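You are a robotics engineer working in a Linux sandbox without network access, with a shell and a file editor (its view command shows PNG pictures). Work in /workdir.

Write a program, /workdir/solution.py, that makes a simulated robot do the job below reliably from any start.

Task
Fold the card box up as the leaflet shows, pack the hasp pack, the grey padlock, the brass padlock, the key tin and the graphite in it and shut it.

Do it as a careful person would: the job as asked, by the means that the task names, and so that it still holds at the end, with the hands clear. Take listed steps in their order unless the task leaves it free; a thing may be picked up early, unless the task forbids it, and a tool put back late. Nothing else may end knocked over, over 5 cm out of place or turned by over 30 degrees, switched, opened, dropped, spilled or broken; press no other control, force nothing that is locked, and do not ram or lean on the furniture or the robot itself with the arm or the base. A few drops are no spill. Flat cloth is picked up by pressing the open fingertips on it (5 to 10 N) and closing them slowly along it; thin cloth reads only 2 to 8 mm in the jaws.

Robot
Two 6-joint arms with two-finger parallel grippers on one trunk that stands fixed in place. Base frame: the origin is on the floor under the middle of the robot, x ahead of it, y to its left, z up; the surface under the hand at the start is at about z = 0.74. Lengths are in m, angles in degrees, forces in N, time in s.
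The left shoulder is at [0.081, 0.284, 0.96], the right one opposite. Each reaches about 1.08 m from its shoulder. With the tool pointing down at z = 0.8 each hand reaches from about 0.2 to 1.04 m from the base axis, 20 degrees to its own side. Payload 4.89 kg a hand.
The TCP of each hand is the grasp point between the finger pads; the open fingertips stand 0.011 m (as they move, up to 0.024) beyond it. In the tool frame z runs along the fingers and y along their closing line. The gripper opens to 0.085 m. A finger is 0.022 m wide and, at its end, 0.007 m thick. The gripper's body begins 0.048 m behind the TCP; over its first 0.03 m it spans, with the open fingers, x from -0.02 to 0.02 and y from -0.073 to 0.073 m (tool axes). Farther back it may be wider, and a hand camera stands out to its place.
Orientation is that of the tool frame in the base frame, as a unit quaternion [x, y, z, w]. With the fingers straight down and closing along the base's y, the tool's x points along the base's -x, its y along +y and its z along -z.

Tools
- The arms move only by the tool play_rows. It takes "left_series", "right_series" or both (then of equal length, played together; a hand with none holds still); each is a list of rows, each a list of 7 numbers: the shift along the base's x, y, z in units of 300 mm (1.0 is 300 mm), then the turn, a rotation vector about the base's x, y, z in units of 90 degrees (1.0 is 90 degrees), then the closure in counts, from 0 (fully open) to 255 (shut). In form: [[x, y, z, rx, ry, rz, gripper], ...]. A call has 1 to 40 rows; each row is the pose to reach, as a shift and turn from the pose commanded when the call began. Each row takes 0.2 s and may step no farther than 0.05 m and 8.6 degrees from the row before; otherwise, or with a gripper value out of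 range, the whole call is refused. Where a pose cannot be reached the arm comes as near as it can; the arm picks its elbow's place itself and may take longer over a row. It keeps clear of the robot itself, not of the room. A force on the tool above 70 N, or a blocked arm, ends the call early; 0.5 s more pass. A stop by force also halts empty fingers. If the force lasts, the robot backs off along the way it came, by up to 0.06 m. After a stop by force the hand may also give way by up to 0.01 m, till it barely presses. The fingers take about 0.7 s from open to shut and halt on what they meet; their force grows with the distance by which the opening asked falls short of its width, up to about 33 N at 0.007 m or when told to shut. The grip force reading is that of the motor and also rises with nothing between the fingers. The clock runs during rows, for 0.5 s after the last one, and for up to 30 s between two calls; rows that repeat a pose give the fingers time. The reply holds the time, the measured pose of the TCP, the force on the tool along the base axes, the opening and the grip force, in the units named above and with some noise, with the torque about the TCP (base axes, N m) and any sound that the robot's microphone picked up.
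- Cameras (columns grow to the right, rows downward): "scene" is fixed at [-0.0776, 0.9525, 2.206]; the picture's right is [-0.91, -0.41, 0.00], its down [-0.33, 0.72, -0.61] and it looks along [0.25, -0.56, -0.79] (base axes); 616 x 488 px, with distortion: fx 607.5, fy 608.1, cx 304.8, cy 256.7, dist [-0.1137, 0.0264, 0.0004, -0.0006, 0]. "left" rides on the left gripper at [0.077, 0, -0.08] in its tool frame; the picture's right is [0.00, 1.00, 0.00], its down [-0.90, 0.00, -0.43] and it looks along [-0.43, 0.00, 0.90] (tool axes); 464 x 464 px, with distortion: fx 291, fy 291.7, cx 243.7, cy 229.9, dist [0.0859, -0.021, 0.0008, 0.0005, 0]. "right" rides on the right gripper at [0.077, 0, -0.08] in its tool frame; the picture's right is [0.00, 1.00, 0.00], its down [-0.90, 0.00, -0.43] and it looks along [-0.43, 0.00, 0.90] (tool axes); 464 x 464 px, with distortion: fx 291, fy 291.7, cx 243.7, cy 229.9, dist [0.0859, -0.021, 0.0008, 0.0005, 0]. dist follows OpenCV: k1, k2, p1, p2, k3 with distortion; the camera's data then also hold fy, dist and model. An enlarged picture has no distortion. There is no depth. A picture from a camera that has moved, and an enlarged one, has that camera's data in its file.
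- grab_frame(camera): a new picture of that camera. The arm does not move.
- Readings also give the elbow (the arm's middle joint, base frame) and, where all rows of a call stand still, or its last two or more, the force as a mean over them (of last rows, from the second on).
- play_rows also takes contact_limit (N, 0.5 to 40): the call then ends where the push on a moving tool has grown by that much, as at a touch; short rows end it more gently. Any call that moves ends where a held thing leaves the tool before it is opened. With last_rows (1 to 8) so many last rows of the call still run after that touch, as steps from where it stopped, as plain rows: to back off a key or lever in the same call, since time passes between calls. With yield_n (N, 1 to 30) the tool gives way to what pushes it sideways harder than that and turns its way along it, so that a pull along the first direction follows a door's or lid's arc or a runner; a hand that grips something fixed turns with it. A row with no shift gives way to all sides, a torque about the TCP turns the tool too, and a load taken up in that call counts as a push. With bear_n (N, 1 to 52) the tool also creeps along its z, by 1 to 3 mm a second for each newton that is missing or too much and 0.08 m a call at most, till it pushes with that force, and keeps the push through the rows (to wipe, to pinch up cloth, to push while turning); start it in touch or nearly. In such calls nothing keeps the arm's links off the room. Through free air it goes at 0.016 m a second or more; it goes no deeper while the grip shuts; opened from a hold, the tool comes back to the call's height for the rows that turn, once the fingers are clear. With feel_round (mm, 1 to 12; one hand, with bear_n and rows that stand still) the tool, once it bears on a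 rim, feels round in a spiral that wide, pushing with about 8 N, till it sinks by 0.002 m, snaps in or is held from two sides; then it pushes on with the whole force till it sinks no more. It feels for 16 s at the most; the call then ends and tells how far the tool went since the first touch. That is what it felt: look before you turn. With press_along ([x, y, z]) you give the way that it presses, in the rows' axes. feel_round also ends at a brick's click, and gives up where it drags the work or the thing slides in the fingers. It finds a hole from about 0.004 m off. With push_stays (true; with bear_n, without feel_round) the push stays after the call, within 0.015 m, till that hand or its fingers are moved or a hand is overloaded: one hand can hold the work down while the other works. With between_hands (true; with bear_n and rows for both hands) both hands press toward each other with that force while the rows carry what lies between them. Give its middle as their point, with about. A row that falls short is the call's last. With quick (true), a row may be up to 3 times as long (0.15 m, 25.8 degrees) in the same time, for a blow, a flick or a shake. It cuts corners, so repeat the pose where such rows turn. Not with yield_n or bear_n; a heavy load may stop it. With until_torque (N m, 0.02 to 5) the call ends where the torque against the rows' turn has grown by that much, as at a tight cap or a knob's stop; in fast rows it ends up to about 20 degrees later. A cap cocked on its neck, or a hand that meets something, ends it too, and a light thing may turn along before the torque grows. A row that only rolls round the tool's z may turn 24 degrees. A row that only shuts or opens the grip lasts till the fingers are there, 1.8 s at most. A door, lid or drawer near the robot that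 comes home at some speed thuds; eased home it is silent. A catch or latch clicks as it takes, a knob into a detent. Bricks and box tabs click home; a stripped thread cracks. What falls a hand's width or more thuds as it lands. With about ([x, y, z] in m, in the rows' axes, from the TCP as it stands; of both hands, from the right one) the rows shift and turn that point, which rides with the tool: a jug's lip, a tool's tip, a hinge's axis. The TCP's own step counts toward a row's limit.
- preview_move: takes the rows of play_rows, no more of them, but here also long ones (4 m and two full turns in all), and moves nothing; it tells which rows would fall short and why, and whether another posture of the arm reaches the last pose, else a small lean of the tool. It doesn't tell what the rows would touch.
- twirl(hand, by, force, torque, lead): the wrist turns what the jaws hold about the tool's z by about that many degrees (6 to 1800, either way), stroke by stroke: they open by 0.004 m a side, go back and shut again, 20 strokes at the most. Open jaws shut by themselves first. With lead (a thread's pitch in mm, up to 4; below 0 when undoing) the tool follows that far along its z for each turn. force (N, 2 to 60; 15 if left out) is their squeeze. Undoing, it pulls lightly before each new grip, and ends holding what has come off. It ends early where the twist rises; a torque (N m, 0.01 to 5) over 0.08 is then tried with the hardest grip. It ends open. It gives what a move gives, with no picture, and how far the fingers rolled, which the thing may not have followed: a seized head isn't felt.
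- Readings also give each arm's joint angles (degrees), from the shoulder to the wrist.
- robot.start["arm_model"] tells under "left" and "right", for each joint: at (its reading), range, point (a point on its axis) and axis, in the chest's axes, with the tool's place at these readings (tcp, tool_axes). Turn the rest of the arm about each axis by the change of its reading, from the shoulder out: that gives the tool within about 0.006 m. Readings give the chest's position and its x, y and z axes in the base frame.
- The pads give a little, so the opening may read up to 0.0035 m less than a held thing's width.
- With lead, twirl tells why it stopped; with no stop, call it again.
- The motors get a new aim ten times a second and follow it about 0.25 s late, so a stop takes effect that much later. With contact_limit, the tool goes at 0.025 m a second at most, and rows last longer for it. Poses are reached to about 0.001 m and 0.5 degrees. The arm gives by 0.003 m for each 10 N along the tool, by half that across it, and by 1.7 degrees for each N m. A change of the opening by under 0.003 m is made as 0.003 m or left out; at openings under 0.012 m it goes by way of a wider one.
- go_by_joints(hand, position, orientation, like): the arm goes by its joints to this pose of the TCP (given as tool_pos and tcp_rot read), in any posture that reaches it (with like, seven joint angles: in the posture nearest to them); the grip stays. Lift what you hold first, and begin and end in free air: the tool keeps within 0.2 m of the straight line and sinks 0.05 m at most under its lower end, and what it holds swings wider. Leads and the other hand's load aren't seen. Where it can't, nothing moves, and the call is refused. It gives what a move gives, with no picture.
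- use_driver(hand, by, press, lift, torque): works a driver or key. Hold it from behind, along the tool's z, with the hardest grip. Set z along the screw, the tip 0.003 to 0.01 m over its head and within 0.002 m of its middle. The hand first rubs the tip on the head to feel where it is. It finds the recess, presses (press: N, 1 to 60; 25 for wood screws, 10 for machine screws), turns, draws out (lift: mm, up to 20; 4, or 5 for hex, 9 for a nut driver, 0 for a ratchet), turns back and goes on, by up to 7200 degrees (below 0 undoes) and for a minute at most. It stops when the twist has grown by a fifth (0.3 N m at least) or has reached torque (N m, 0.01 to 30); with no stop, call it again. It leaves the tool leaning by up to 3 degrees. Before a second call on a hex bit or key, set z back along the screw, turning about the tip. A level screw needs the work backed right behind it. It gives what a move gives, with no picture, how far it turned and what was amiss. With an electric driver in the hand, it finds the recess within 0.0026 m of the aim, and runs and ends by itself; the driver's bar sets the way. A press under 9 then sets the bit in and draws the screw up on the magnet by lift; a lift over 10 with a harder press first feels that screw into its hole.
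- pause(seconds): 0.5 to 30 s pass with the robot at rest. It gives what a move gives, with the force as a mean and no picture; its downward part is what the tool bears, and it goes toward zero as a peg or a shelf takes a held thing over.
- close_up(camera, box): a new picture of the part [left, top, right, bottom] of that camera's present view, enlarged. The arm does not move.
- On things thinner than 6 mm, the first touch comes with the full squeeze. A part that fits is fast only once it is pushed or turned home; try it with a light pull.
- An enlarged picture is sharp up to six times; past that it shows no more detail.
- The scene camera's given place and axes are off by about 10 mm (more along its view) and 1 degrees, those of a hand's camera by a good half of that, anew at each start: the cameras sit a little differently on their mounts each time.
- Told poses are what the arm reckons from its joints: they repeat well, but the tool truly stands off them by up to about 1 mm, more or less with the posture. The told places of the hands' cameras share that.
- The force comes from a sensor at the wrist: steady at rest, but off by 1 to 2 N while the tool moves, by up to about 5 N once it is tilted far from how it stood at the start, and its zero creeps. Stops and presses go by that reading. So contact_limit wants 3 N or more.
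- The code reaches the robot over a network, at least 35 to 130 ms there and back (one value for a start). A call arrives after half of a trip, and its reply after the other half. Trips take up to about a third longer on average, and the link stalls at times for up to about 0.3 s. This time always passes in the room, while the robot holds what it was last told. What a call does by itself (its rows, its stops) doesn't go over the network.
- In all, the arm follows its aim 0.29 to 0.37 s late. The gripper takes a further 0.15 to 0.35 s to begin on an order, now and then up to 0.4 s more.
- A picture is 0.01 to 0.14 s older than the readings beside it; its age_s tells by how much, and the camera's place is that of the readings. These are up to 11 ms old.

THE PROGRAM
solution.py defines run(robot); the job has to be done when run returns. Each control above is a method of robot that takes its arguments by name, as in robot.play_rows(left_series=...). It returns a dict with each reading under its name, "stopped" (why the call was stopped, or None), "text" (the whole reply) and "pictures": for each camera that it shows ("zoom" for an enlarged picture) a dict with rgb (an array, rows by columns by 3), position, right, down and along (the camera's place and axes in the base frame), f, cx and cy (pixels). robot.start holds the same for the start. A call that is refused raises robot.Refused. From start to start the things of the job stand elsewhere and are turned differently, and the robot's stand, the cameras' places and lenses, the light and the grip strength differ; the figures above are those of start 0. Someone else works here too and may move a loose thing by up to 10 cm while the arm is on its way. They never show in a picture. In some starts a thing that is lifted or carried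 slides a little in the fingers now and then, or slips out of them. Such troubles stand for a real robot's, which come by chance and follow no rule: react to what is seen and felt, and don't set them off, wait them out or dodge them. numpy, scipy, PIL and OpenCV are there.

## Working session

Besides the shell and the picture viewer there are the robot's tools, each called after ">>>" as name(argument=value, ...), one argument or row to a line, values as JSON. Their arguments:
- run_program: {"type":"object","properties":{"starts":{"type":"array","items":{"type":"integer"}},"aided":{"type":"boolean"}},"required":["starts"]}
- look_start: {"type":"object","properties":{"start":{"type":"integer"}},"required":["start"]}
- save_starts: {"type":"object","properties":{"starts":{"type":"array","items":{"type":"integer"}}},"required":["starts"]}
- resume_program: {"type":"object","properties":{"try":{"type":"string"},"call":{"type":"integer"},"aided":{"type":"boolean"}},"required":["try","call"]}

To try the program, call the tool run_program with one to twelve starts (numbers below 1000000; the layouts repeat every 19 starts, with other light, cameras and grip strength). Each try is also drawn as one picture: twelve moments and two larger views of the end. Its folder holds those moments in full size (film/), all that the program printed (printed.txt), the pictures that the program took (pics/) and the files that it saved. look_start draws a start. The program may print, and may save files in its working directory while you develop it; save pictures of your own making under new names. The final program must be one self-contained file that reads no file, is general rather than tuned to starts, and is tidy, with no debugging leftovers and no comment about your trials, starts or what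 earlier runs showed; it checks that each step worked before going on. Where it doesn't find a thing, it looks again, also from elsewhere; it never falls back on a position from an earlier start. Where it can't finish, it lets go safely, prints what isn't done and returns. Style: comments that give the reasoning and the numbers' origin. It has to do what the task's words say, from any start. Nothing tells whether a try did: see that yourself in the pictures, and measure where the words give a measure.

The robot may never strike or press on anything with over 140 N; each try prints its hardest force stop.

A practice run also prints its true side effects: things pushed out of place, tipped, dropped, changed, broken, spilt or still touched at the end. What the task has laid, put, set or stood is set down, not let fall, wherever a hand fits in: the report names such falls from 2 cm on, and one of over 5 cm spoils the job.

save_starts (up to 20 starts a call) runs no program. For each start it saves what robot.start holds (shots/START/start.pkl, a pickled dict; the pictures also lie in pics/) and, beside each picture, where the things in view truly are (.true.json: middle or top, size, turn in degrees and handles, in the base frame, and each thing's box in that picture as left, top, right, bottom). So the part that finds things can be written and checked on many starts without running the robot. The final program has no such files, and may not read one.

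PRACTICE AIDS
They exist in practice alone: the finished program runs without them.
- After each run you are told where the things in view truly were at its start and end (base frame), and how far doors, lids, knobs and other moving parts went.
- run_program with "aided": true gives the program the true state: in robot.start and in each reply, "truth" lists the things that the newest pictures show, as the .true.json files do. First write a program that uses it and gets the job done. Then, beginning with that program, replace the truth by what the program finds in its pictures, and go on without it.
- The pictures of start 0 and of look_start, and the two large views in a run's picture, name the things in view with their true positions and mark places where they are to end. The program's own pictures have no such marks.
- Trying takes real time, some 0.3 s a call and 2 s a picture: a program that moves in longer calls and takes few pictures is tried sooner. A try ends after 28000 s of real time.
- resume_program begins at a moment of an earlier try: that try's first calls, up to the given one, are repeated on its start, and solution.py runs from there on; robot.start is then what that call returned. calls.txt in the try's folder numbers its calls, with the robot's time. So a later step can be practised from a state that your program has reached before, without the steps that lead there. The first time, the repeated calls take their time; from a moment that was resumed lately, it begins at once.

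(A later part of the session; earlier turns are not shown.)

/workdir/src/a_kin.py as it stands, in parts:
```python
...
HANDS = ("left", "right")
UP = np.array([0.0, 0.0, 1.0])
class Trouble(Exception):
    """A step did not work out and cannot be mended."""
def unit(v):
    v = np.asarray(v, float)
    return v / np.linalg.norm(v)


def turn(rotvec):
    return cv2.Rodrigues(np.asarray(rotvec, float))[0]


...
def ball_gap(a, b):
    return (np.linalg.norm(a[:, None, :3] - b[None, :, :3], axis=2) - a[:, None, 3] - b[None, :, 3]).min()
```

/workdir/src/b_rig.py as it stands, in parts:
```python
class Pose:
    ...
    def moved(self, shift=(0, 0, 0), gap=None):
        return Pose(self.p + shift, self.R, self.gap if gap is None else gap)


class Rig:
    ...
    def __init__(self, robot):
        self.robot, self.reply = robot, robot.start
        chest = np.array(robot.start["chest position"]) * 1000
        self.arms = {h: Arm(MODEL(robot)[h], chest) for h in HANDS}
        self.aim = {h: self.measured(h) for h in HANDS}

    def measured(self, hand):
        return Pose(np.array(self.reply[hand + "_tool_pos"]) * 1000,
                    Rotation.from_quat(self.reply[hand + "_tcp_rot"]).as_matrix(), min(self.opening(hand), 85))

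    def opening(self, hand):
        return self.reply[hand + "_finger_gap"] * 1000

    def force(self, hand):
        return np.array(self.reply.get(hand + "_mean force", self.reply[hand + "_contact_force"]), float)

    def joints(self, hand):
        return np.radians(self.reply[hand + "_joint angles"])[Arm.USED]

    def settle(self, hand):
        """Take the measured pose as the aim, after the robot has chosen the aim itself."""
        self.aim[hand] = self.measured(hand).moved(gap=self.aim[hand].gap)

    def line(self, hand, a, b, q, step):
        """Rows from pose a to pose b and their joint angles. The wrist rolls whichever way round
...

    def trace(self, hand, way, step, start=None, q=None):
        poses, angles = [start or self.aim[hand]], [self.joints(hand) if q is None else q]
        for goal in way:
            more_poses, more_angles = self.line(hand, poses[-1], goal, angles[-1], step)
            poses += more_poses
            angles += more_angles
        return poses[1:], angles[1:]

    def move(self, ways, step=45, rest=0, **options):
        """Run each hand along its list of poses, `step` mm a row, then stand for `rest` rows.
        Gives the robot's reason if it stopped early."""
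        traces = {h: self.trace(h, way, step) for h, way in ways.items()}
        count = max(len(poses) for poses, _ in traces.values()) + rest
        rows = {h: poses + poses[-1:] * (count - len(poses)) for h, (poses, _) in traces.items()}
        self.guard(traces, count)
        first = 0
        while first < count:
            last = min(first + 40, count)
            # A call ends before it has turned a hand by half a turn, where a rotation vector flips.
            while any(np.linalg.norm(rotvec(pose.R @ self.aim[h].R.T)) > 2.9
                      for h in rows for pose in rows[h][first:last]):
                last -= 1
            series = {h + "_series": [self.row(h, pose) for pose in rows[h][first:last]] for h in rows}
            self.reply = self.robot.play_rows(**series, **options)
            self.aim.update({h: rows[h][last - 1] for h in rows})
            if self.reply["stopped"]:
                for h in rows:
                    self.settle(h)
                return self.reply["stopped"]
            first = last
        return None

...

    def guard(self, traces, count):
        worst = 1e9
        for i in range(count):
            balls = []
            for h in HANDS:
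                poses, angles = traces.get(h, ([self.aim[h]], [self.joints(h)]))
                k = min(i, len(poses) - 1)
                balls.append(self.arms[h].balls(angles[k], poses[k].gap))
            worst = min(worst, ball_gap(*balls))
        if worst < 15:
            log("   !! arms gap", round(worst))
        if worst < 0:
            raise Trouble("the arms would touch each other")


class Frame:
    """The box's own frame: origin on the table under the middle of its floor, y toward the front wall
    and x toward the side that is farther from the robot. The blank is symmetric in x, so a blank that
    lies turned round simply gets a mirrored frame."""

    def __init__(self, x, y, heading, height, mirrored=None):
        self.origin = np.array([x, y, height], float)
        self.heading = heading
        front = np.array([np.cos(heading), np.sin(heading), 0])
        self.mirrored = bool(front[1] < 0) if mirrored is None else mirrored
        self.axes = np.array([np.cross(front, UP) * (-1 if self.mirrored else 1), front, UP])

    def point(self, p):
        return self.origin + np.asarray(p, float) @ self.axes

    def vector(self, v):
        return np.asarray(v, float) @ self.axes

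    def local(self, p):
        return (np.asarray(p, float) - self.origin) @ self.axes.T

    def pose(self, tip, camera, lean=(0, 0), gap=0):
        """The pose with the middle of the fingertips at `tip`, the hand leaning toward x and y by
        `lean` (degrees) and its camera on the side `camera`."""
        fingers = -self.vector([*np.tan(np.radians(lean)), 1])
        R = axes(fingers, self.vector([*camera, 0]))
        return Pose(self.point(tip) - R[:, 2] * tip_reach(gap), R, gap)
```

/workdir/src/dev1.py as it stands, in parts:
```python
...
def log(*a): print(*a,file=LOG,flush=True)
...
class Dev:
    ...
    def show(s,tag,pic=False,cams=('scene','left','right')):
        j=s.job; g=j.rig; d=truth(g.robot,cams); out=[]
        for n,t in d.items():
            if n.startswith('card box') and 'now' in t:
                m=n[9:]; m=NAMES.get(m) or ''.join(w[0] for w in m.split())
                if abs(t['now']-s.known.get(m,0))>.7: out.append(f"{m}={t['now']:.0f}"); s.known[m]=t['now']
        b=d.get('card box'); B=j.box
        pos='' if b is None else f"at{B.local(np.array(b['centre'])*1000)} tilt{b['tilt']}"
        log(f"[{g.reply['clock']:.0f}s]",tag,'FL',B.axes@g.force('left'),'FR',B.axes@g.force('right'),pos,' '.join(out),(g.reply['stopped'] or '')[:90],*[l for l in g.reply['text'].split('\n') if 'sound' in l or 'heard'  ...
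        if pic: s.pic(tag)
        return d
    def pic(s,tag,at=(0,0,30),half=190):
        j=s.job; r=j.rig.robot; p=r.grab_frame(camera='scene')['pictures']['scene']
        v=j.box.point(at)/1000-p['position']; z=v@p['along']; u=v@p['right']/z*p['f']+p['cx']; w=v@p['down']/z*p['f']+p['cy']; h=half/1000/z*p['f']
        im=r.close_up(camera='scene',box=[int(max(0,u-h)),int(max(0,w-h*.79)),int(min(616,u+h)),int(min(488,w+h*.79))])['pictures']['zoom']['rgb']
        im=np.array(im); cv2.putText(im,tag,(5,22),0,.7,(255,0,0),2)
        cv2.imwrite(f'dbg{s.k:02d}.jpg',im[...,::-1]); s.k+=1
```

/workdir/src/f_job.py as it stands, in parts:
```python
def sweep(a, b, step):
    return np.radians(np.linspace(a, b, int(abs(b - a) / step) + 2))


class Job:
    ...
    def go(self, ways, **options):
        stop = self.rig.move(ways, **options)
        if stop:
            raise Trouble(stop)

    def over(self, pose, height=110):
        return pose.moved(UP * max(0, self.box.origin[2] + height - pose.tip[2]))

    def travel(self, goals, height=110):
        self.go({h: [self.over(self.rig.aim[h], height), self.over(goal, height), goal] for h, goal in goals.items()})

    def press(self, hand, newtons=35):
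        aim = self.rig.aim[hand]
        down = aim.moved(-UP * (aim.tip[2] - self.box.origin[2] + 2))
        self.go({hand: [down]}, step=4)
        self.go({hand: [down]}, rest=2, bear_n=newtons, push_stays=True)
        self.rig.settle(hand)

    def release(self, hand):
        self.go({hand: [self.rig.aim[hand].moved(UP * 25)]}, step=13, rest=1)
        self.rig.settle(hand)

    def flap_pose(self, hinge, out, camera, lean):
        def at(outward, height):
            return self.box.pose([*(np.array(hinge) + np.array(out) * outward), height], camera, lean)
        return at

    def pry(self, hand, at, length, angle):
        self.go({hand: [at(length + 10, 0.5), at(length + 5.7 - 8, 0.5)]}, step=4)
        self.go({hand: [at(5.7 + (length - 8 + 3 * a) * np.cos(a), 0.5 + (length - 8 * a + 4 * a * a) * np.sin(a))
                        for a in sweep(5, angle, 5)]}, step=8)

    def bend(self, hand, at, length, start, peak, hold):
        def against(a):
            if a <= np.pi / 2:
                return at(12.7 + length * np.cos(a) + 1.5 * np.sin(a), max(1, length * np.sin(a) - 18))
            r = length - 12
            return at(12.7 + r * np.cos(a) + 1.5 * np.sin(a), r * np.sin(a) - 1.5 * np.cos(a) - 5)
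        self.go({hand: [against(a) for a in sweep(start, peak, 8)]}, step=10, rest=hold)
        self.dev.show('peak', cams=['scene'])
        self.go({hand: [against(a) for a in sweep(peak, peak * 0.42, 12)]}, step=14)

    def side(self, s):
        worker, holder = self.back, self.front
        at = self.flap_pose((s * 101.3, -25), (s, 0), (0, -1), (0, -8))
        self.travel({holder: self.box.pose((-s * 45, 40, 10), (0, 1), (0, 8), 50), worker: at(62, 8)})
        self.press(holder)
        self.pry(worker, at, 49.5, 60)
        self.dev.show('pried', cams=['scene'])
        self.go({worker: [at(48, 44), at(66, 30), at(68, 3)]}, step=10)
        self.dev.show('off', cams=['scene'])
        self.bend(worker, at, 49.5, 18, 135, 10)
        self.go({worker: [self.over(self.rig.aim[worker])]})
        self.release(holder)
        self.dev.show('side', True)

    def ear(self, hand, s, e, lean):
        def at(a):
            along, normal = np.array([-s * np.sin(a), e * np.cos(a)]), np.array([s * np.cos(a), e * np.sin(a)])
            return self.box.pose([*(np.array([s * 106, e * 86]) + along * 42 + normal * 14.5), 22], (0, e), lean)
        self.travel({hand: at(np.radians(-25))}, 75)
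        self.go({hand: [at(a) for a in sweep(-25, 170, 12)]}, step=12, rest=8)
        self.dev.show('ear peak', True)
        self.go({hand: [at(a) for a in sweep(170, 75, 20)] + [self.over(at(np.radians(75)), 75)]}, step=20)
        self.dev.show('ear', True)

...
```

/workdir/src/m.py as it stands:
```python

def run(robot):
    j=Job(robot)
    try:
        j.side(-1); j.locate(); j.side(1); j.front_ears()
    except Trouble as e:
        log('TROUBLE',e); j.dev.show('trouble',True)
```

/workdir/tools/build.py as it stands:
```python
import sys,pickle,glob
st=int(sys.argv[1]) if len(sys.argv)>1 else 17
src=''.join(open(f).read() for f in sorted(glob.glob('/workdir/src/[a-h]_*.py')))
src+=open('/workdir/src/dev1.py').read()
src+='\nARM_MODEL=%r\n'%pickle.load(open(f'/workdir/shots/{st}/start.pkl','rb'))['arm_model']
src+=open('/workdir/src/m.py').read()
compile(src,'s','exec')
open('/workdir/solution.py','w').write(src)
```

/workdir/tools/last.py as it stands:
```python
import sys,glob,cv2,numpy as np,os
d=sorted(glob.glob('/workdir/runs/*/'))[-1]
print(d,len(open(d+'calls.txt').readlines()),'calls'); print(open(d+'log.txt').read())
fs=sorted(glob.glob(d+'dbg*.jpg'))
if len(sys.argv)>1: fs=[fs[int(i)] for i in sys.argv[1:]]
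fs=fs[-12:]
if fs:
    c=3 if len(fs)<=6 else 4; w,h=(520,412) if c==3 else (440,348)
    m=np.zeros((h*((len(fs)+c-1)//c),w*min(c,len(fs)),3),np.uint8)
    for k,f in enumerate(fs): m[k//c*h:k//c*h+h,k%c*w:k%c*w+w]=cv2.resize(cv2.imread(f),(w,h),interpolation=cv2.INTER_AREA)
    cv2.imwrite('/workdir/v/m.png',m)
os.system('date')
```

View /workdir/v/m.png

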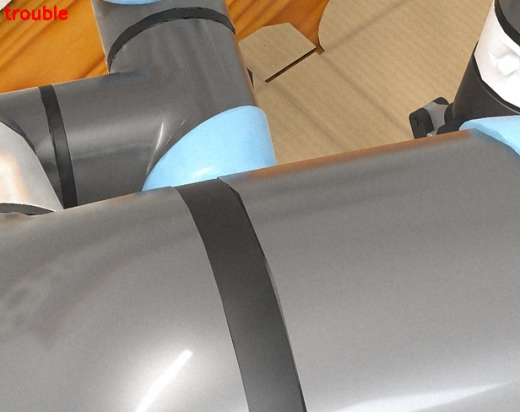

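```bash
cd /workdir; python3 - <<'EOF'
import re
s=open('src/f_job.py').read()
a=s.index('    def release('); b=s.index('    def flap_pose')
s=s[:a]+'''    def release(self, hand):
        goal = self.rig.aim[hand].moved(UP * 25)
        if self.rig.move({hand: [goal]}, step=13, rest=1):
            self.go({hand: [goal]}, step=13, rest=1)
        self.rig.settle(hand)

'''+s[b:]
a=s.index('    def pry('); b=s.index('    def bend')
s=s[:a]+'''    def pry(self, hand, at, length, angle):
        out = unit(at(1, 0).p - at(0, 0).p)
        reach = length - 7
        self.go({hand: [at(length + 10, 0.5)]}, step=4)
        zero = self.rig.force(hand)
        for _ in range(3):
            self.go({hand: [at(5.7 + reach, 0.5)]}, step=4)
            push = (self.rig.force(hand) - zero) @ out
            log('   push', round(push, 1), reach, self.box.axes @ self.rig.force(hand))
            if push > 10:
                break
            reach -= min(4, (12 - push) / 1.3)
        self.go({hand: [at(5.7 + reach * np.cos(a), 0.5 + (reach + 2) * np.sin(a)) for a in sweep(5, angle, 5)]}, step=8)

'''+s[b:]
s=s.replace("(s, 0), (0, -1), (0, -8))","(s, 0), (0, -1), (0, 0))").replace("(0, 1), (0, 8), 50)","(0, 1), (0, 12), 50)")
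open('src/f_job.py','w').write(s)
s=open('src/dev1.py').read()
a=s.index('    def pic(')
s=s[:a]+'''    def pic(s,tag,cam=None,at=(0,0,30),half=190):
        j=s.job; r=j.rig.robot
        for c in ([cam] if isinstance(cam,str) else cam or ['left','right']):
            p=r.grab_frame(camera=c)['pictures'][c]; im=p['rgb']
            if c=='scene':
                v=j.box.point(at)/1000-p['position']; z=v@p['along']; u=v@p['right']/z*p['f']+p['cx']; w=v@p['down']/z*p['f']+p['cy']; h=half/1000/z*p['f']
                im=r.close_up(camera='scene',box=[int(max(0,u-h)),int(max(0,w-h*.79)),int(min(616,u+h)),int(min(488,w+h*.79))])['pictures']['zoom']['rgb']
            im=np.array(im); cv2.putText(im,tag+' '+c,(5,22),0,.7,(255,0,0),2)
            cv2.imwrite(f'dbg{s.k:02d}.jpg',im[...,::-1]); s.k+=1
'''
s=s.replace("if pic: s.pic(tag)","if pic: s.pic(tag,None if pic is True else pic)")
open('src/dev1.py','w').write(s)
s=open('src/f_job.py').read()
s=s.replace("self.dev.show('side', True)","self.dev.show('side')").replace("self.dev.show('ear peak', True)","self.dev.show('ear peak', hand)").replace("self.dev.show('ear', True)","self.dev.show('ear', hand)")
open('src/f_job.py','w').write(s)
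EOF
sed -i 's/w,h=(520,412) if c==3 else (440,348)/w,h=(464,440) if c==3 else (380,360)/' tools/last.py
python3 tools/build.py 17
```

```text
(no output)
```

>>> run_program(
  starts=[17],
  aided=true,
)

```text
start 17: the program ran to its end; ended at 31 s after 31 calls; force stops 0; side effects: none; picture: runs/014_start17/film.png
truly, at the start (base frame, m): card box middle [0.435, -0.168, 0.741], turned 166.0 degrees; hasp pack middle [0.537, 0.242, 0.76], turned -45.0 degrees; card box inside top [0.434, -0.17, 0.743], turned 166.0 degrees; grey padlock middle [0.533, 0.126, 0.76], turned -45.0 degrees; brass padlock middle [0.469, 0.186, 0.759], turned -45.0 degrees; key tin middle [0.634, 0.193, 0.76], turned -45.0 degrees; graphite middle [0.592, 0.286, 0.76], turned -45.0 degrees; box leaflet middle [0.832, -0.185, 0.873], turned -89.0 degrees; card box left front ear middle [0.585, -0.088, 0.741], turned to -0.0 degrees (shut 90.0, open 0.0); card box left side middle [0.557, -0.199, 0.741], turned to 0.0 degrees (shut 90.0, open 0.0); card box left back ear middle [0.529, -0.309, 0.741], turned to 0.0 degrees (shut 90.0, open 0.0); shed set board middle [0.556, 0.207, 0.745], turned -45.0 degrees; card box front wall middle [0.463, -0.058, 0.741], turned to -0.0 degrees (shut 90.0, open 0.0); card box wall top middle [0.469, -0.031, 0.741], turned to -0.0 degrees (shut 90.0, open 0.0); card box inner wall middle [0.476, -0.004, 0.741], turned to -0.0 degrees (shut 90.0, open 0.0); card box back wall middle [0.407, -0.279, 0.741], turned to -0.0 degrees (shut 90.0, open 0.0)
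truly, at the end (base frame, m): card box middle [0.435, -0.169, 0.742], turned 166.0 degrees; hasp pack middle [0.537, 0.242, 0.76], turned -45.0 degrees; card box inside top [0.434, -0.171, 0.743], turned 166.0 degrees; brass padlock middle [0.469, 0.186, 0.759], turned -45.0 degrees; key tin middle [0.634, 0.193, 0.76], turned -45.0 degrees; graphite middle [0.592, 0.286, 0.76], turned -45.0 degrees; card box front wall middle [0.463, -0.059, 0.742], turned to 0.0 degrees (shut 90.0, open 0.0); card box left side middle [0.557, -0.2, 0.742], turned to 0.0 degrees (shut 90.0, open 0.0); card box left front ear middle [0.585, -0.089, 0.742], turned to 0.0 degrees (shut 90.0, open 0.0); card box wall top middle [0.47, -0.032, 0.742], turned to -0.0 degrees (shut 90.0, open 0.0); card box right side middle [0.312, -0.138, 0.742], turned to 0.0 degrees (shut 90.0, open 0.0); card box inner wall middle [0.476, -0.005, 0.742], turned to -0.0 degrees (shut 90.0, open 0.0); card box right back ear middle [0.285, -0.248, 0.742], turned to 0.1 degrees (shut 90.0, open 0.0); card box back wall middle [0.407, -0.279, 0.742], turned to 0.0 degrees (shut 90.0, open 0.0); card box left back ear middle [0.529, -0.31, 0.742], turned to 0.0 degrees (shut 90.0, open 0.0); card box right lid wing middle [0.267, -0.359, 0.741], turned to -0.0 degrees (shut 90.0, open 0.0)
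truly, parts that move: card box left front ear turns from 90 (shut) to 0 (open) degrees: -0 at the start, -0 to -0 on the way, 0 at the end; card box left side turns from 90 (shut) to 0 (open) degrees: 0 at the start, 0 to 0 on the way, 0 at the end; card box left back ear turns from 90 (shut) to 0 (open) degrees: 0 at the start, 0 to 0 on the way, 0 at the end; card box front wall turns from 90 (shut) to 0 (open) degrees: -0 at the start, -0 to -0 on the way, 0 at the end; card box wall top turns from 90 (shut) to 0 (open) degrees: -0 at the start, -0 to -0 on the way, -0 at the end; card box inner wall turns from 90 (shut) to 0 (open) degrees: -0 at the start, -0 to -0 on the way, -0 at the end; card box back wall turns from 90 (shut) to 0 (open) degrees: -0 at the start, -0 to -0 on the way, 0 at the end; card box right side turns from 90 (shut) to 0 (open) degrees: -0 at the start, -0 to -0 on the way, 0 at the end
```

```bash
cd /workdir; python3 tools/last.py
```

```text
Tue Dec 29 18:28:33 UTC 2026
/workdir/runs/014_start17/ 31 calls
   push 1.3 42.5 [-1.5  1.   4.1]
   push 1.9 38.5 [-2.1 -0.3  6.2]
   push 3.0 34.5 [-3.2  1.2  6.4]
[15s] pried FL [-4.9  7.3 32.7] FR [-0.2  0.7 -1. ] at[-0.   0.3  1. ] tilt0  
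[17s] off FL [-4.8  6.5 32.8] FR [ 0.5  0.2 -0.1] at[ 0.2 -0.7  1. ] tilt0  
[23s] peak FL [-4.4  6.6 32.5] FR [-0.2  0.5 -0.1] at[ 0.2 -0.7  1. ] tilt0  
[30s] side FL [ 0.1  0.4 -0.7] FR [ 0.   0.6 -0.7] at[ 0.2 -0.7  2. ] tilt0  
   !! arms gap -42
TROUBLE the arms would touch each other
[30s] trouble FL [ 0.1  0.4 -0.7] FR [ 0.   0.6 -0.7] at[0.2 0.  2. ] tilt0  
```

View /workdir/v/m.png

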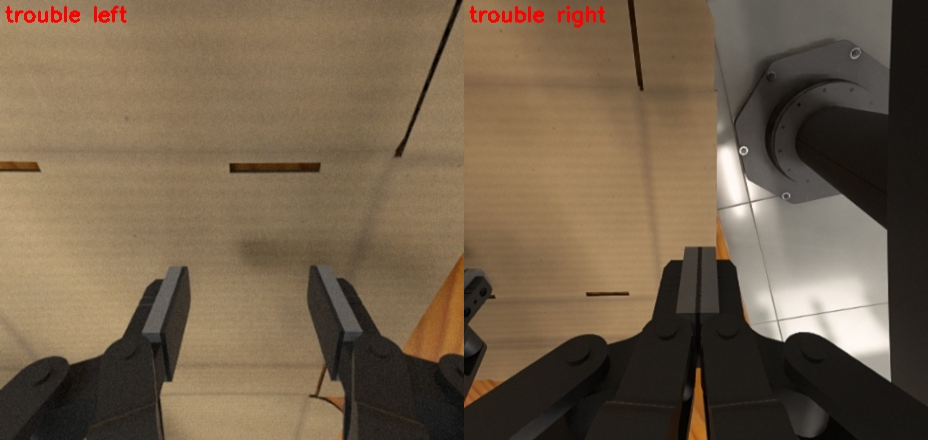

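```bash
cd /workdir; python3 - <<'EOF'
s=open('src/b_rig.py').read()
a=s.index('    def trace('); b=s.index('        first = 0\n')
s=s[:a]+'''    def plan(self, ways, step, state):
        """Rows (pose and joint angles) for the hands in `ways`, from `state`; all equally many."""
        rows = {}
        for hand, way in ways.items():
            rows[hand] = [state[hand]]
            for goal in way:
                pose, q = rows[hand][-1]
                rows[hand] += zip(*self.line(hand, pose, goal, q, step))
        count = max(map(len, rows.values()))
        return {h: (r + r[-1:] * (count - len(r)))[1:] for h, r in rows.items()}

    def state(self):
        return {h: (self.aim[h], self.joints(h)) for h in HANDS}

    def clearance(self, stages, step=45):
        """The least room (mm) between the arms, or an arm and an obstacle, if these moves were made in turn."""
        state, least = self.state(), np.inf
        for ways in stages:
            for row in zip(*[[(h, r) for r in rows] for h, rows in self.plan(ways, step, state).items()]):
                state.update(row)
                balls = {h: self.arms[h].balls(q, pose.gap) for h, (pose, q) in state.items()}
                least = min(least, ball_gap(*balls.values()),
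                            *[room(balls[h]) for room in self.obstacles for h in ways])
        return least

    def move(self, ways, step=45, rest=0, **options):
        """Run each hand along its list of poses, `step` mm a row, then stand for `rest` rows.
        Gives the robot's reason if it stopped early."""
        room = self.clearance([ways], step)
        if room < 15:
            log("   !! room", round(room))
        if room < 0:
            raise Trouble("there is no room for the arms")
        rows = {h: [pose for pose, _ in r + r[-1:] * rest] for h, r in self.plan(ways, step, self.state()).items()}
        count = max(map(len, rows.values()))
'''+s[b:]
a=s.index('    def guard('); b=s.index('class Frame')
s=s[:a].rstrip()+'\n\n\n'+s[b:]
s=s.replace("        self.aim = {h: self.measured(h) for h in HANDS}\n","        self.aim = {h: self.measured(h) for h in HANDS}\n        self.obstacles = []\n")
open('src/b_rig.py','w').write(s)

s=open('src/f_job.py').read()
a=s.index('    def travel('); b=s.index('    def press')
s=s[:a]+'''    def travel(self, goals, height=110):
        """Up, across and down to the goals: together where there is room, else in turn or round each other."""
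        up = {h: self.over(self.rig.aim[h], height) for h in goals}
        down = {h: [self.over(goal, height), goal] for h, goal in goals.items()}
        direct = {h: [up[h]] + down[h] for h in goals}
        options = [[direct]]
        if len(goals) == 2:
            options += [[{h: direct[h]} for h in order] for order in (HANDS, HANDS[::-1])]
        for aside in (70, 150):
            out = {h: np.array([0, aside if h == "left" else -aside, 0]) for h in goals}
            options.append([{h: [up[h], up[h].moved(out[h])] for h in goals},
                            {h: [down[h][0].moved(out[h])] for h in goals}, down])
        best, most = None, 0
        for stages in options:
            try:
                room = self.rig.clearance(stages)
            except Trouble:
                continue
            if room > most + 2:
                best, most = stages, room
            if room > 20:
                break
        if best is None:
            raise Trouble("no free way was found for the arms")
        for ways in best:
            self.go(ways)

'''+s[b:]
a=s.index('    def pry('); b=s.index('    def bend')
s=s[:a]+'''    def pry(self, hand, at, length, angle):
        out = unit(at(1, 0).p - at(0, 0).p)
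        reach = length - 7
        zero = self.rig.force(hand)
        self.go({hand: [at(length + 9, 3), at(length + 9, -2)]}, step=3)
        table = -2 + max(0.3 * (self.rig.force(hand) - zero)[2], 0.5)
        log('   table', table, self.box.axes @ self.rig.force(hand))
        for _ in range(3):
            self.go({hand: [at(5.7 + reach, table - 0.8)]}, step=4)
            push = (self.rig.force(hand) - zero) @ out
            log('   push', round(push, 1), reach, self.box.axes @ self.rig.force(hand))
            if push > 11:
                break
            reach -= min(4, (13 - push) / 1.3)
        self.go({hand: [at(5.7 + reach * np.cos(a), table + (reach + 2) * np.sin(a)) for a in sweep(3, angle, 5)]}, step=8)

'''+s[b:]
s=s.replace('''        worker, holder = self.back, self.front
        at = self.flap_pose((s * 101.3, -25), (s, 0), (0, -1), (0, 0))
        self.travel({holder: self.box.pose((-s * 45, 40, 10), (0, 1), (0, 12), 50), worker: at(62, 8)})
''','''        worker, holder = (self.front, self.back)[::s]
        at = self.flap_pose((s * 101.3, s * 25), (s, 0), (0, s), (0, 0))
        self.travel({holder: self.box.pose((-s * 45, -s * 40, 10), (0, -s), (0, -s * 12), 50), worker: at(58.5, 10)})
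''')
open('src/f_job.py','w').write(s)
EOF
python3 tools/build.py 17
```

```text
(no output)
```

>>> run_program(
  starts=[17],
  aided=true,
)

```text
start 17: the program ran to its end; ended at 87 s after 71 calls; force stops 0; side effects: kit box is still touched; picture: runs/015_start17/film.png
truly, at the start (base frame, m): card box middle [0.435, -0.168, 0.741], turned 166.0 degrees; hasp pack middle [0.537, 0.242, 0.76], turned -45.0 degrees; card box inside top [0.434, -0.17, 0.743], turned 166.0 degrees; grey padlock middle [0.533, 0.126, 0.76], turned -45.0 degrees; brass padlock middle [0.469, 0.186, 0.759], turned -45.0 degrees; key tin middle [0.634, 0.193, 0.76], turned -45.0 degrees; graphite middle [0.592, 0.286, 0.76], turned -45.0 degrees; box leaflet middle [0.832, -0.185, 0.873], turned -89.0 degrees; card box left front ear middle [0.585, -0.088, 0.741], turned to -0.0 degrees (shut 90.0, open 0.0); card box left side middle [0.557, -0.199, 0.741], turned to 0.0 degrees (shut 90.0, open 0.0); card box left back ear middle [0.529, -0.309, 0.741], turned to 0.0 degrees (shut 90.0, open 0.0); shed set board middle [0.556, 0.207, 0.745], turned -45.0 degrees; card box front wall middle [0.463, -0.058, 0.741], turned to -0.0 degrees (shut 90.0, open 0.0); card box wall top middle [0.469, -0.031, 0.741], turned to -0.0 degrees (shut 90.0, open 0.0); card box inner wall middle [0.476, -0.004, 0.741], turned to -0.0 degrees (shut 90.0, open 0.0); card box back wall middle [0.407, -0.279, 0.741], turned to -0.0 degrees (shut 90.0, open 0.0)
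truly, at the end (base frame, m): card box middle [0.438, -0.169, 0.741], turned 167.0 degrees; hasp pack middle [0.537, 0.242, 0.76], turned -45.0 degrees; card box inside top [0.438, -0.171, 0.743], turned 167.0 degrees; grey padlock middle [0.533, 0.126, 0.76], turned -45.0 degrees; brass padlock middle [0.469, 0.186, 0.759], turned -45.0 degrees; key tin middle [0.634, 0.193, 0.76], turned -45.0 degrees; graphite middle [0.592, 0.286, 0.76], turned -45.0 degrees; card box back wall middle [0.412, -0.28, 0.742], turned to 0.0 degrees (shut 90.0, open 0.0); card box right front ear middle [0.372, -0.065, 0.777], turned to 88.7 degrees (shut 90.0, open 0.0); card box front wall middle [0.464, -0.058, 0.742], turned to 0.1 degrees (shut 90.0, open 0.0); card box wall top middle [0.47, -0.031, 0.742], turned to -0.0 degrees (shut 90.0, open 0.0); card box right back ear middle [0.302, -0.254, 0.763], turned to 0.0 degrees (shut 90.0, open 0.0); card box left side middle [0.548, -0.195, 0.764], turned to 63.4 degrees (shut 90.0, open 0.0); card box right side middle [0.327, -0.143, 0.763], turned to 60.5 degrees (shut 90.0, open 0.0); card box inner wall middle [0.476, -0.004, 0.742], turned to -0.0 degrees (shut 90.0, open 0.0); card box lid middle [0.388, -0.386, 0.742], turned to -0.0 degrees (shut 90.0, open 0.0)
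truly, parts that move: card box left front ear turns from 90 (shut) to 0 (open) degrees: -0 at the start, -0 to 160.7 on the way, 89.5 at the end; card box left side turns from 90 (shut) to 0 (open) degrees: 0 at the start, 0 to 128.3 on the way, 63.4 at the end; card box left back ear turns from 90 (shut) to 0 (open) degrees: 0 at the start, 0 to 0 on the way, 0 at the end; card box front wall turns from 90 (shut) to 0 (open) degrees: -0 at the start, -0 to 0.1 on the way, 0.1 at the end; card box wall top turns from 90 (shut) to 0 (open) degrees: -0 at the start, -0 to -0 on the way, -0 at the end; card box inner wall turns from 90 (shut) to 0 (open) degrees: -0 at the start, -0 to -0 on the way, -0 at the end; card box back wall turns from 90 (shut) to 0 (open) degrees: -0 at the start, -0 to -0 on the way, 0 at the end; card box right side turns from 90 (shut) to 0 (open) degrees: -0 at the start, -0 to 67.6 on the way, 60.5 at the end
```

```bash
cd /workdir; python3 tools/last.py
```

```text
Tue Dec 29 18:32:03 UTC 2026
/workdir/runs/015_start17/ 71 calls
   table -1.5 [ 0.5  0.2 -0.2]
   push 10.1 42.5 [-10.   -1.    1.6]
   push 11.6 40.263224887251766 [-11.5  -3.1   2.2]
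[14s] pried FL [-2.   5.  32.7] FR [-10.   -4.    5.3] at[ 4.6 -1.6  1. ] tilt0  
[17s] off FL [-2.1  4.4 33. ] FR [ 0.1  0.5 -0.5] at[ 4.6 -1.6  1. ] tilt0  
[23s] peak FL [-1.7  5.9 35.1] FR [-0.9 -0.8  5.2] at[ 4.6 -1.6  1. ] tilt0  
[29s] side FL [-0.   0.5 -0.4] FR [-0.5  1.  -0.3] at[ 3.6 -1.9  2. ] tilt0 rs=68 
   table -1.037 [-1.3  0.8  3.6]
   push 14.1 42.5 [14.2  0.7  1.8]
[41s] pried FL [9.2 3.6 5.1] FR [-4.4 -4.4 33.4] at[-1.4  0.7  1. ] tilt0 ls=57 
[44s] off FL [0.1 0.3 0.7] FR [-3.7 -3.3 33. ] at[-1.4  0.7  1. ] tilt0 ls=25 
[50s] peak FL [2.4 0.4 4.9] FR [-3.8 -3.4 33.1] at[-1.4  0.7  1. ] tilt0 ls=128 
[56s] side FL [-0.2 -0.5  0. ] FR [-0.5 -0.3 -0.2] at[-0.7  1.9  2. ] tilt0 ls=71 
[72s] ear peak FL [-0.4  0.6  0.3] FR [-2.7 -2.3 35.2] at[0.2 0.4 1. ] tilt0 lfe=161 ls=63 
[75s] ear FL [-0.   0.1 -0.8] FR [-2.4 -2.4 35. ] at[0.2 0.4 1. ] tilt0 lfe=90 
[83s] ear peak FL [0.4 0.  0.6] FR [-2.6 -2.1 35.1] at[0.2 0.4 1. ] tilt0 rs=61 rfe=160 
[86s] ear FL [ 0.4 -0.6 -0.1] FR [-2.4 -2.2 34.8] at[0.2 0.4 1. ] tilt0 rfe=89 rs=60 
```

View /workdir/v/m.png

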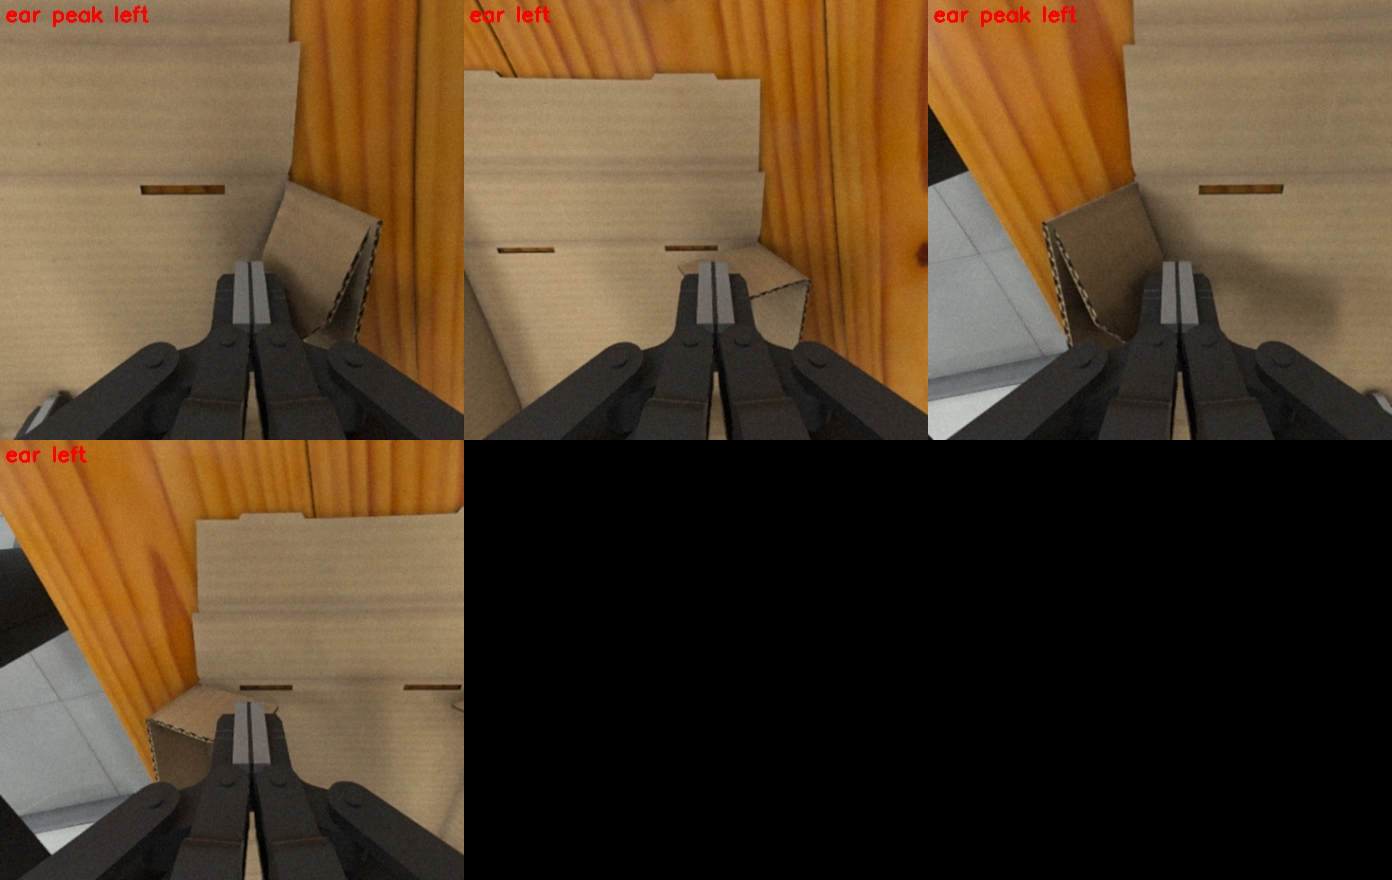

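```bash
cd /workdir
python3 - <<'EOF'
s=open('src/f_job.py').read()
a=s.index('    def flap_pose('); b=s.index('    def pry')
s=s[:a]+'''    def flap_pose(self, hinge, out, camera):
        def at(outward, height, gap=0):
            return self.box.pose([*(np.array(hinge) + np.array(out) * outward), height], camera, gap=gap)
        return at

'''+s[b:]
a=s.index('    def bend('); b=s.index('    def ear(')
s=s[:a]+'''    def work(self, hand, at, length, angles):
        r = length - 13

        def inward(a):
            gap = np.interp(np.degrees(a), [30, 90], [55, 24])
            if a <= np.pi / 2:
                return at(length * np.cos(a) + 1.5 * np.sin(a) - gap / 2, max(5, length * np.sin(a) - 12), gap)
            return at(r * np.cos(a) + 1.5 * np.sin(a) - gap / 2, 1.5 + r * np.sin(a) - 1.5 * np.cos(a), gap)

        def outward(a):
            return at(r * np.cos(a) - 1.5 * np.sin(a) + 12, 1.5 + r * np.sin(a) + 1.5 * np.cos(a), 24)

        self.go({hand: [at(length, length - 5), at(length + 12, length - 15), at(length + 12, length - 10, 55),
                        at(length + 4 - 27.5, length - 10, 55)]}, step=12, rest=1)
        self.dev.show('off')
        way = [inward(a) for a in sweep(0, angles[0], 10)]
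        for back, peak in zip(angles[1::2], angles[2::2]):
            self.go({hand: way}, step=12, rest=1)
            self.dev.show('peak', cams=[hand])
            way = [inward(np.radians(110)), outward(np.radians(85))] + [outward(a) for a in sweep(75, back, 12)]
            self.go({hand: way}, step=12, rest=1)
            self.dev.show('back', cams=[hand])
            way = [outward(np.radians(70))] + [inward(a) for a in sweep(90, peak, 12)]
        self.go({hand: way}, step=12, rest=1)
        self.dev.show('peak', cams=[hand])
        self.go({hand: [inward(np.radians(110)), at(0, r, 24), at(0, length + 12, 24)]}, step=12)

    def side(self, s):
        worker, holder = (self.front, self.back)[::s]
        at = self.flap_pose((s * 101.3, s * 25), (s, 0), (0, s))
        self.travel({holder: self.box.pose((-s * 45, -s * 45, 10), (0, -s), (0, -s * 15), 50), worker: at(58.5, 10)})
        self.press(holder)
        self.pry(worker, at, 49.5, 50)
        self.work(worker, at, 49.5, (135, 42, 135))
        self.release(holder)
        self.dev.show('side')

    def front_wall(self):
        hand = self.front
        at = self.flap_pose((0, 141.3), (0, 1), (-1, 0))
        self.travel({hand: at(61, 10)}, 80)
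        self.pry(hand, at, 52, 65)
        self.dev.show('pried')

        def inner(y, z, gap=0, lean=0):
            """The pose with the inner finger's pad tip at y, z."""
            a = np.radians(lean)
            return self.box.pose((0, y + gap / 2 * np.cos(a), z - gap / 2 * np.sin(a)), (-1, 0), (0, lean), gap)

        self.go({hand: [at(48, 48), at(66, 30), at(68, 3)]}, step=12)
        self.dev.show('off')
        self.go({hand: [inner(203, 4), inner(193, 24), inner(174, 47), inner(143, 62)]}, step=10)
        self.dev.show('up', hand)
        self.go({hand: [inner(120, 62), inner(100, 62)]}, step=10)
        self.dev.show('up2', hand)
        self.go({hand: [inner(75, 66, 42, 15)]}, step=10, rest=2)
        self.dev.show('over', hand)
        self.go({hand: [inner(50, 62, 42, 15)]}, step=8)
        self.dev.show('over2', hand)
        self.go({hand: [inner(48, 45, 44, 10)]}, step=8)
        self.dev.show('down', hand)
        self.go({hand: [inner(54, 30, 37, 5), inner(64, 21, 27, 0)]}, step=5, rest=2)
        self.dev.show('down2', hand)
        self.go({hand: [inner(72, 18, 19), inner(77, 18, 13.5)]}, step=3, rest=3)
        self.dev.show('pinch', hand)
        log(self.rig.opening(hand))
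        self.go({hand: [inner(82, 18, 7)]}, step=3, rest=3)
        self.dev.show('pinch2', hand)
        log(self.rig.reply['text'])
        self.go({hand: [inner(70, 18, 30)]}, rest=3)
        self.go({hand: [inner(70, 90, 30)]}, step=20)
        self.dev.show('free', hand)

'''+s[b:]
s=s.replace("self.dev.show('ear peak', hand)","self.dev.show('ear peak', cams=[hand])").replace("self.dev.show('ear', hand)","self.dev.show('ear')")
open('src/f_job.py','w').write(s)
EOF
sed -i 's/j.front_ears()/j.front_ears(); j.front_wall()/' src/m.py; python3 tools/build.py 17
```

```text
(no output)
```

>>> run_program(
  starts=[17],
  aided=true,
)

```text
start 17: the program ran to its end; ended at 117 s after 112 calls; force stops 1, the hardest at 71 N; side effects: kit box is still touched; kit box roll is still touched; kit box inner is still touched; picture: runs/016_start17/film.png
truly, at the start (base frame, m): card box middle [0.435, -0.168, 0.741], turned 166.0 degrees; hasp pack middle [0.537, 0.242, 0.76], turned -45.0 degrees; card box inside top [0.434, -0.17, 0.743], turned 166.0 degrees; grey padlock middle [0.533, 0.126, 0.76], turned -45.0 degrees; brass padlock middle [0.469, 0.186, 0.759], turned -45.0 degrees; key tin middle [0.634, 0.193, 0.76], turned -45.0 degrees; graphite middle [0.592, 0.286, 0.76], turned -45.0 degrees; box leaflet middle [0.832, -0.185, 0.873], turned -89.0 degrees; card box left front ear middle [0.585, -0.088, 0.741], turned to -0.0 degrees (shut 90.0, open 0.0); card box left side middle [0.557, -0.199, 0.741], turned to 0.0 degrees (shut 90.0, open 0.0); card box left back ear middle [0.529, -0.309, 0.741], turned to 0.0 degrees (shut 90.0, open 0.0); shed set board middle [0.556, 0.207, 0.745], turned -45.0 degrees;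 card box front wall middle [0.463, -0.058, 0.741], turned to -0.0 degrees (shut 90.0, open 0.0); card box wall top middle [0.469, -0.031, 0.741], turned to -0.0 degrees (shut 90.0, open 0.0); card box inner wall middle [0.476, -0.004, 0.741], turned to -0.0 degrees (shut 90.0, open 0.0); card box back wall middle [0.407, -0.279, 0.741], turned to -0.0 degrees (shut 90.0, open 0.0)
truly, at the end (base frame, m): card box middle [0.438, -0.171, 0.741], turned 167.0 degrees; hasp pack middle [0.537, 0.242, 0.76], turned -45.0 degrees; card box inside top [0.437, -0.172, 0.743], turned 167.0 degrees; brass padlock middle [0.469, 0.186, 0.759], turned -45.0 degrees; key tin middle [0.634, 0.193, 0.76], turned -45.0 degrees; graphite middle [0.592, 0.286, 0.76], turned -45.0 degrees; card box inner wall middle [0.449, -0.122, 0.795], turned to 58.9 degrees (shut 90.0, open 0.0); card box wall top middle [0.455, -0.097, 0.792], turned to 17.4 degrees (shut 90.0, open 0.0); card box back wall middle [0.412, -0.281, 0.741], turned to 0.0 degrees (shut 90.0, open 0.0); card box front wall middle [0.457, -0.089, 0.766], turned to 103.2 degrees (shut 90.0, open 0.0); card box left front ear middle [0.543, -0.132, 0.77], turned to 145.3 degrees (shut 90.0, open 0.0); card box left back ear middle [0.519, -0.306, 0.765], turned to 0.0 degrees (shut 90.0, open 0.0); card box left side middle [0.545, -0.196, 0.765], turned to 70.5 degrees (shut 90.0, open 0.0); card box right side middle [0.315, -0.142, 0.742], turned to 0.1 degrees (shut 90.0, open 0.0); card box right front ear middle [0.342, -0.03, 0.742], turned to 0.1 degrees (shut 90.0, open 0.0); card box lid middle [0.387, -0.387, 0.742], turned to -0.0 degrees (shut 90.0, open 0.0)
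truly, parts that move: card box left front ear turns from 90 (shut) to 0 (open) degrees: -0 at the start, -0 to 158.7 on the way, 145.3 at the end; card box left side turns from 90 (shut) to 0 (open) degrees: 0 at the start, 0 to 128.9 on the way, 70.5 at the end; card box left back ear turns from 90 (shut) to 0 (open) degrees: 0 at the start, 0 to 0 on the way, 0 at the end; card box front wall turns from 90 (shut) to 0 (open) degrees: -0 at the start, -0 to 103.2 on the way, 103.2 at the end; card box wall top turns from 90 (shut) to 0 (open) degrees: -0 at the start, -0 to 22.9 on the way, 17.4 at the end; card box inner wall turns from 90 (shut) to 0 (open) degrees: -0 at the start, -0 to 73.2 on the way, 58.9 at the end; card box back wall turns from 90 (shut) to 0 (open) degrees: -0 at the start, -0 to -0 on the way, 0 at the end; card box right side turns from 90 (shut) to 0 (open) degrees: -0 at the start, -0 to 0.1 on the way, 0.1 at the end
```

```bash
cd /workdir; python3 tools/last.py | grep -v -E "joint|elbow|chest"
```

```text
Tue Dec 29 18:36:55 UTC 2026
/workdir/runs/016_start17/ 112 calls
   table -1.5 [ 0.7  0.3 -0.1]
   push 11.0 42.5 [-11.3  -1.3   1.9]
[16s] off FL [-3.4  4.2 33.5] FR [-0.4  0.2 -0.3] at[ 3.4 -0.9  1. ] tilt0  
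[21s] peak FL [-3.3  4.  33.6] FR [ 0.1  0.5 -0.4] at[ 3.4 -0.9  1. ] tilt0  
[24s] back FL [-2.9  4.3 33.3] FR [ 0.1 -0.2 -0.1] at[ 3.4 -0.9  1. ] tilt0  
[27s] peak FL [-3.1  4.1 33.1] FR [-0.6  0.7  0.1] at[ 3.4 -0.9  1. ] tilt0  
[32s] side FL [-0.1 -0.3 -0.4] FR [ 0.   0.2 -0.9] at[ 3.4 -0.9  2. ] tilt0  
   table -1.448 [ 1.2 -0.7  2.2]
   push 12.3 42.5 [13.   0.8  1.7]
[47s] off FL [ 0.6 -0.3  0.3] FR [-2.9 -2.4 34. ] at[-2.1  0.9  1. ] tilt0 ls=19 
[52s] peak FL [2.7 0.3 3.9] FR [-3.  -1.8 34.1] at[-2.1  0.9  1. ] tilt0 ls=127 
[55s] back FL [-0.2  0.7  1. ] FR [-2.8 -1.6 34.1] at[-2.1  0.9  1. ] tilt0 ls=44 
[58s] peak FL [2.9 1.5 3.4] FR [-2.6 -2.  33.8] at[-2.1  0.9  1. ] tilt0 ls=129 
[62s] side FL [ 0.4 -0.  -0.6] FR [ 0.3 -0.  -0.4] at[-1.1  1.2  1. ] tilt0 ls=69 
[76s] ear peak FL [-0.6  0.4  0.1] FR [-2.1 -2.2 35.1] at[0.2 0.4 1. ] tilt0 lfe=159 ls=62 
[79s] ear FL [ 0.6 -0.2 -0.1] FR [-1.9 -2.3 35. ] at[0.2 0.4 1. ] tilt0 lfe=87 
[87s] ear peak FL [ 1.  -0.5  0.1] FR [-2.2 -2.2 35. ] at[0.2 0.4 1. ] tilt0  
[90s] ear FL [ 0.5  0.  -0.2] FR [-1.6 -2.  35. ] at[0.2 0.4 1. ] tilt0  
   table -1.5 [-0.3 -0.6  1.3]
   push 15.4 45 [-0.4 15.3  6.2]
[100s] pried FL [-0.3  8.2  8.6] FR [-1.7 -3.4 34.7] at[0.2 0.4 1. ] tilt0 iw=47 wt=20 
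[103s] off FL [ 0.5 -0.6  0.9] FR [-2.  -3.  35.2] at[0.2 0.4 1. ] tilt0 iw=20 wt=6 
[106s] up FL [-0.9  3.1  1.4] FR [-1.7 -3.  34.9] at[0.2 0.4 1. ] tilt0 iw=52 wt=22 fw=26 
[109s] up2 FL [0.3 3.  3.5] FR [-1.4 -2.6 34.6] at[0.2 0.4 1. ] tilt0 iw=73 fw=50 wt=23 
[110s] over FL [0.3 1.3 2.1] FR [-1.7 -3.2 35. ] at[0.2 0.4 1. ] tilt0 iw=66 wt=19 fw=74 lfe=97 
[112s] over2 FL [0.2 1.4 1.4] FR [-1.6 -2.6 34.9] at[0.2 0.4 1. ] tilt0 iw=59 wt=17 fw=94 lfe=123 ls=67 
[114s] down FL [-4.4 -2.3 22.9] FR [-1.5 -3.3 34.7] at[0.2 0.4 1. ] tilt0 fw=101 lfe=136 ls=72 
TROUBLE stopped in row 7 (left hand): the force on the tool passed its limit at 71 N (the readings are from after the stop); the commanded pose is now the measured one
[116s] trouble FL [-14.5 -23.7  64.7] FR [-0.9 -2.  33.5] at[ 1.7 -1.3  1. ] tilt0 fw=103 lfe=145 ls=70 stopped in row 7 (left hand): the force on the tool passed its limit at 71 N (the readings
```

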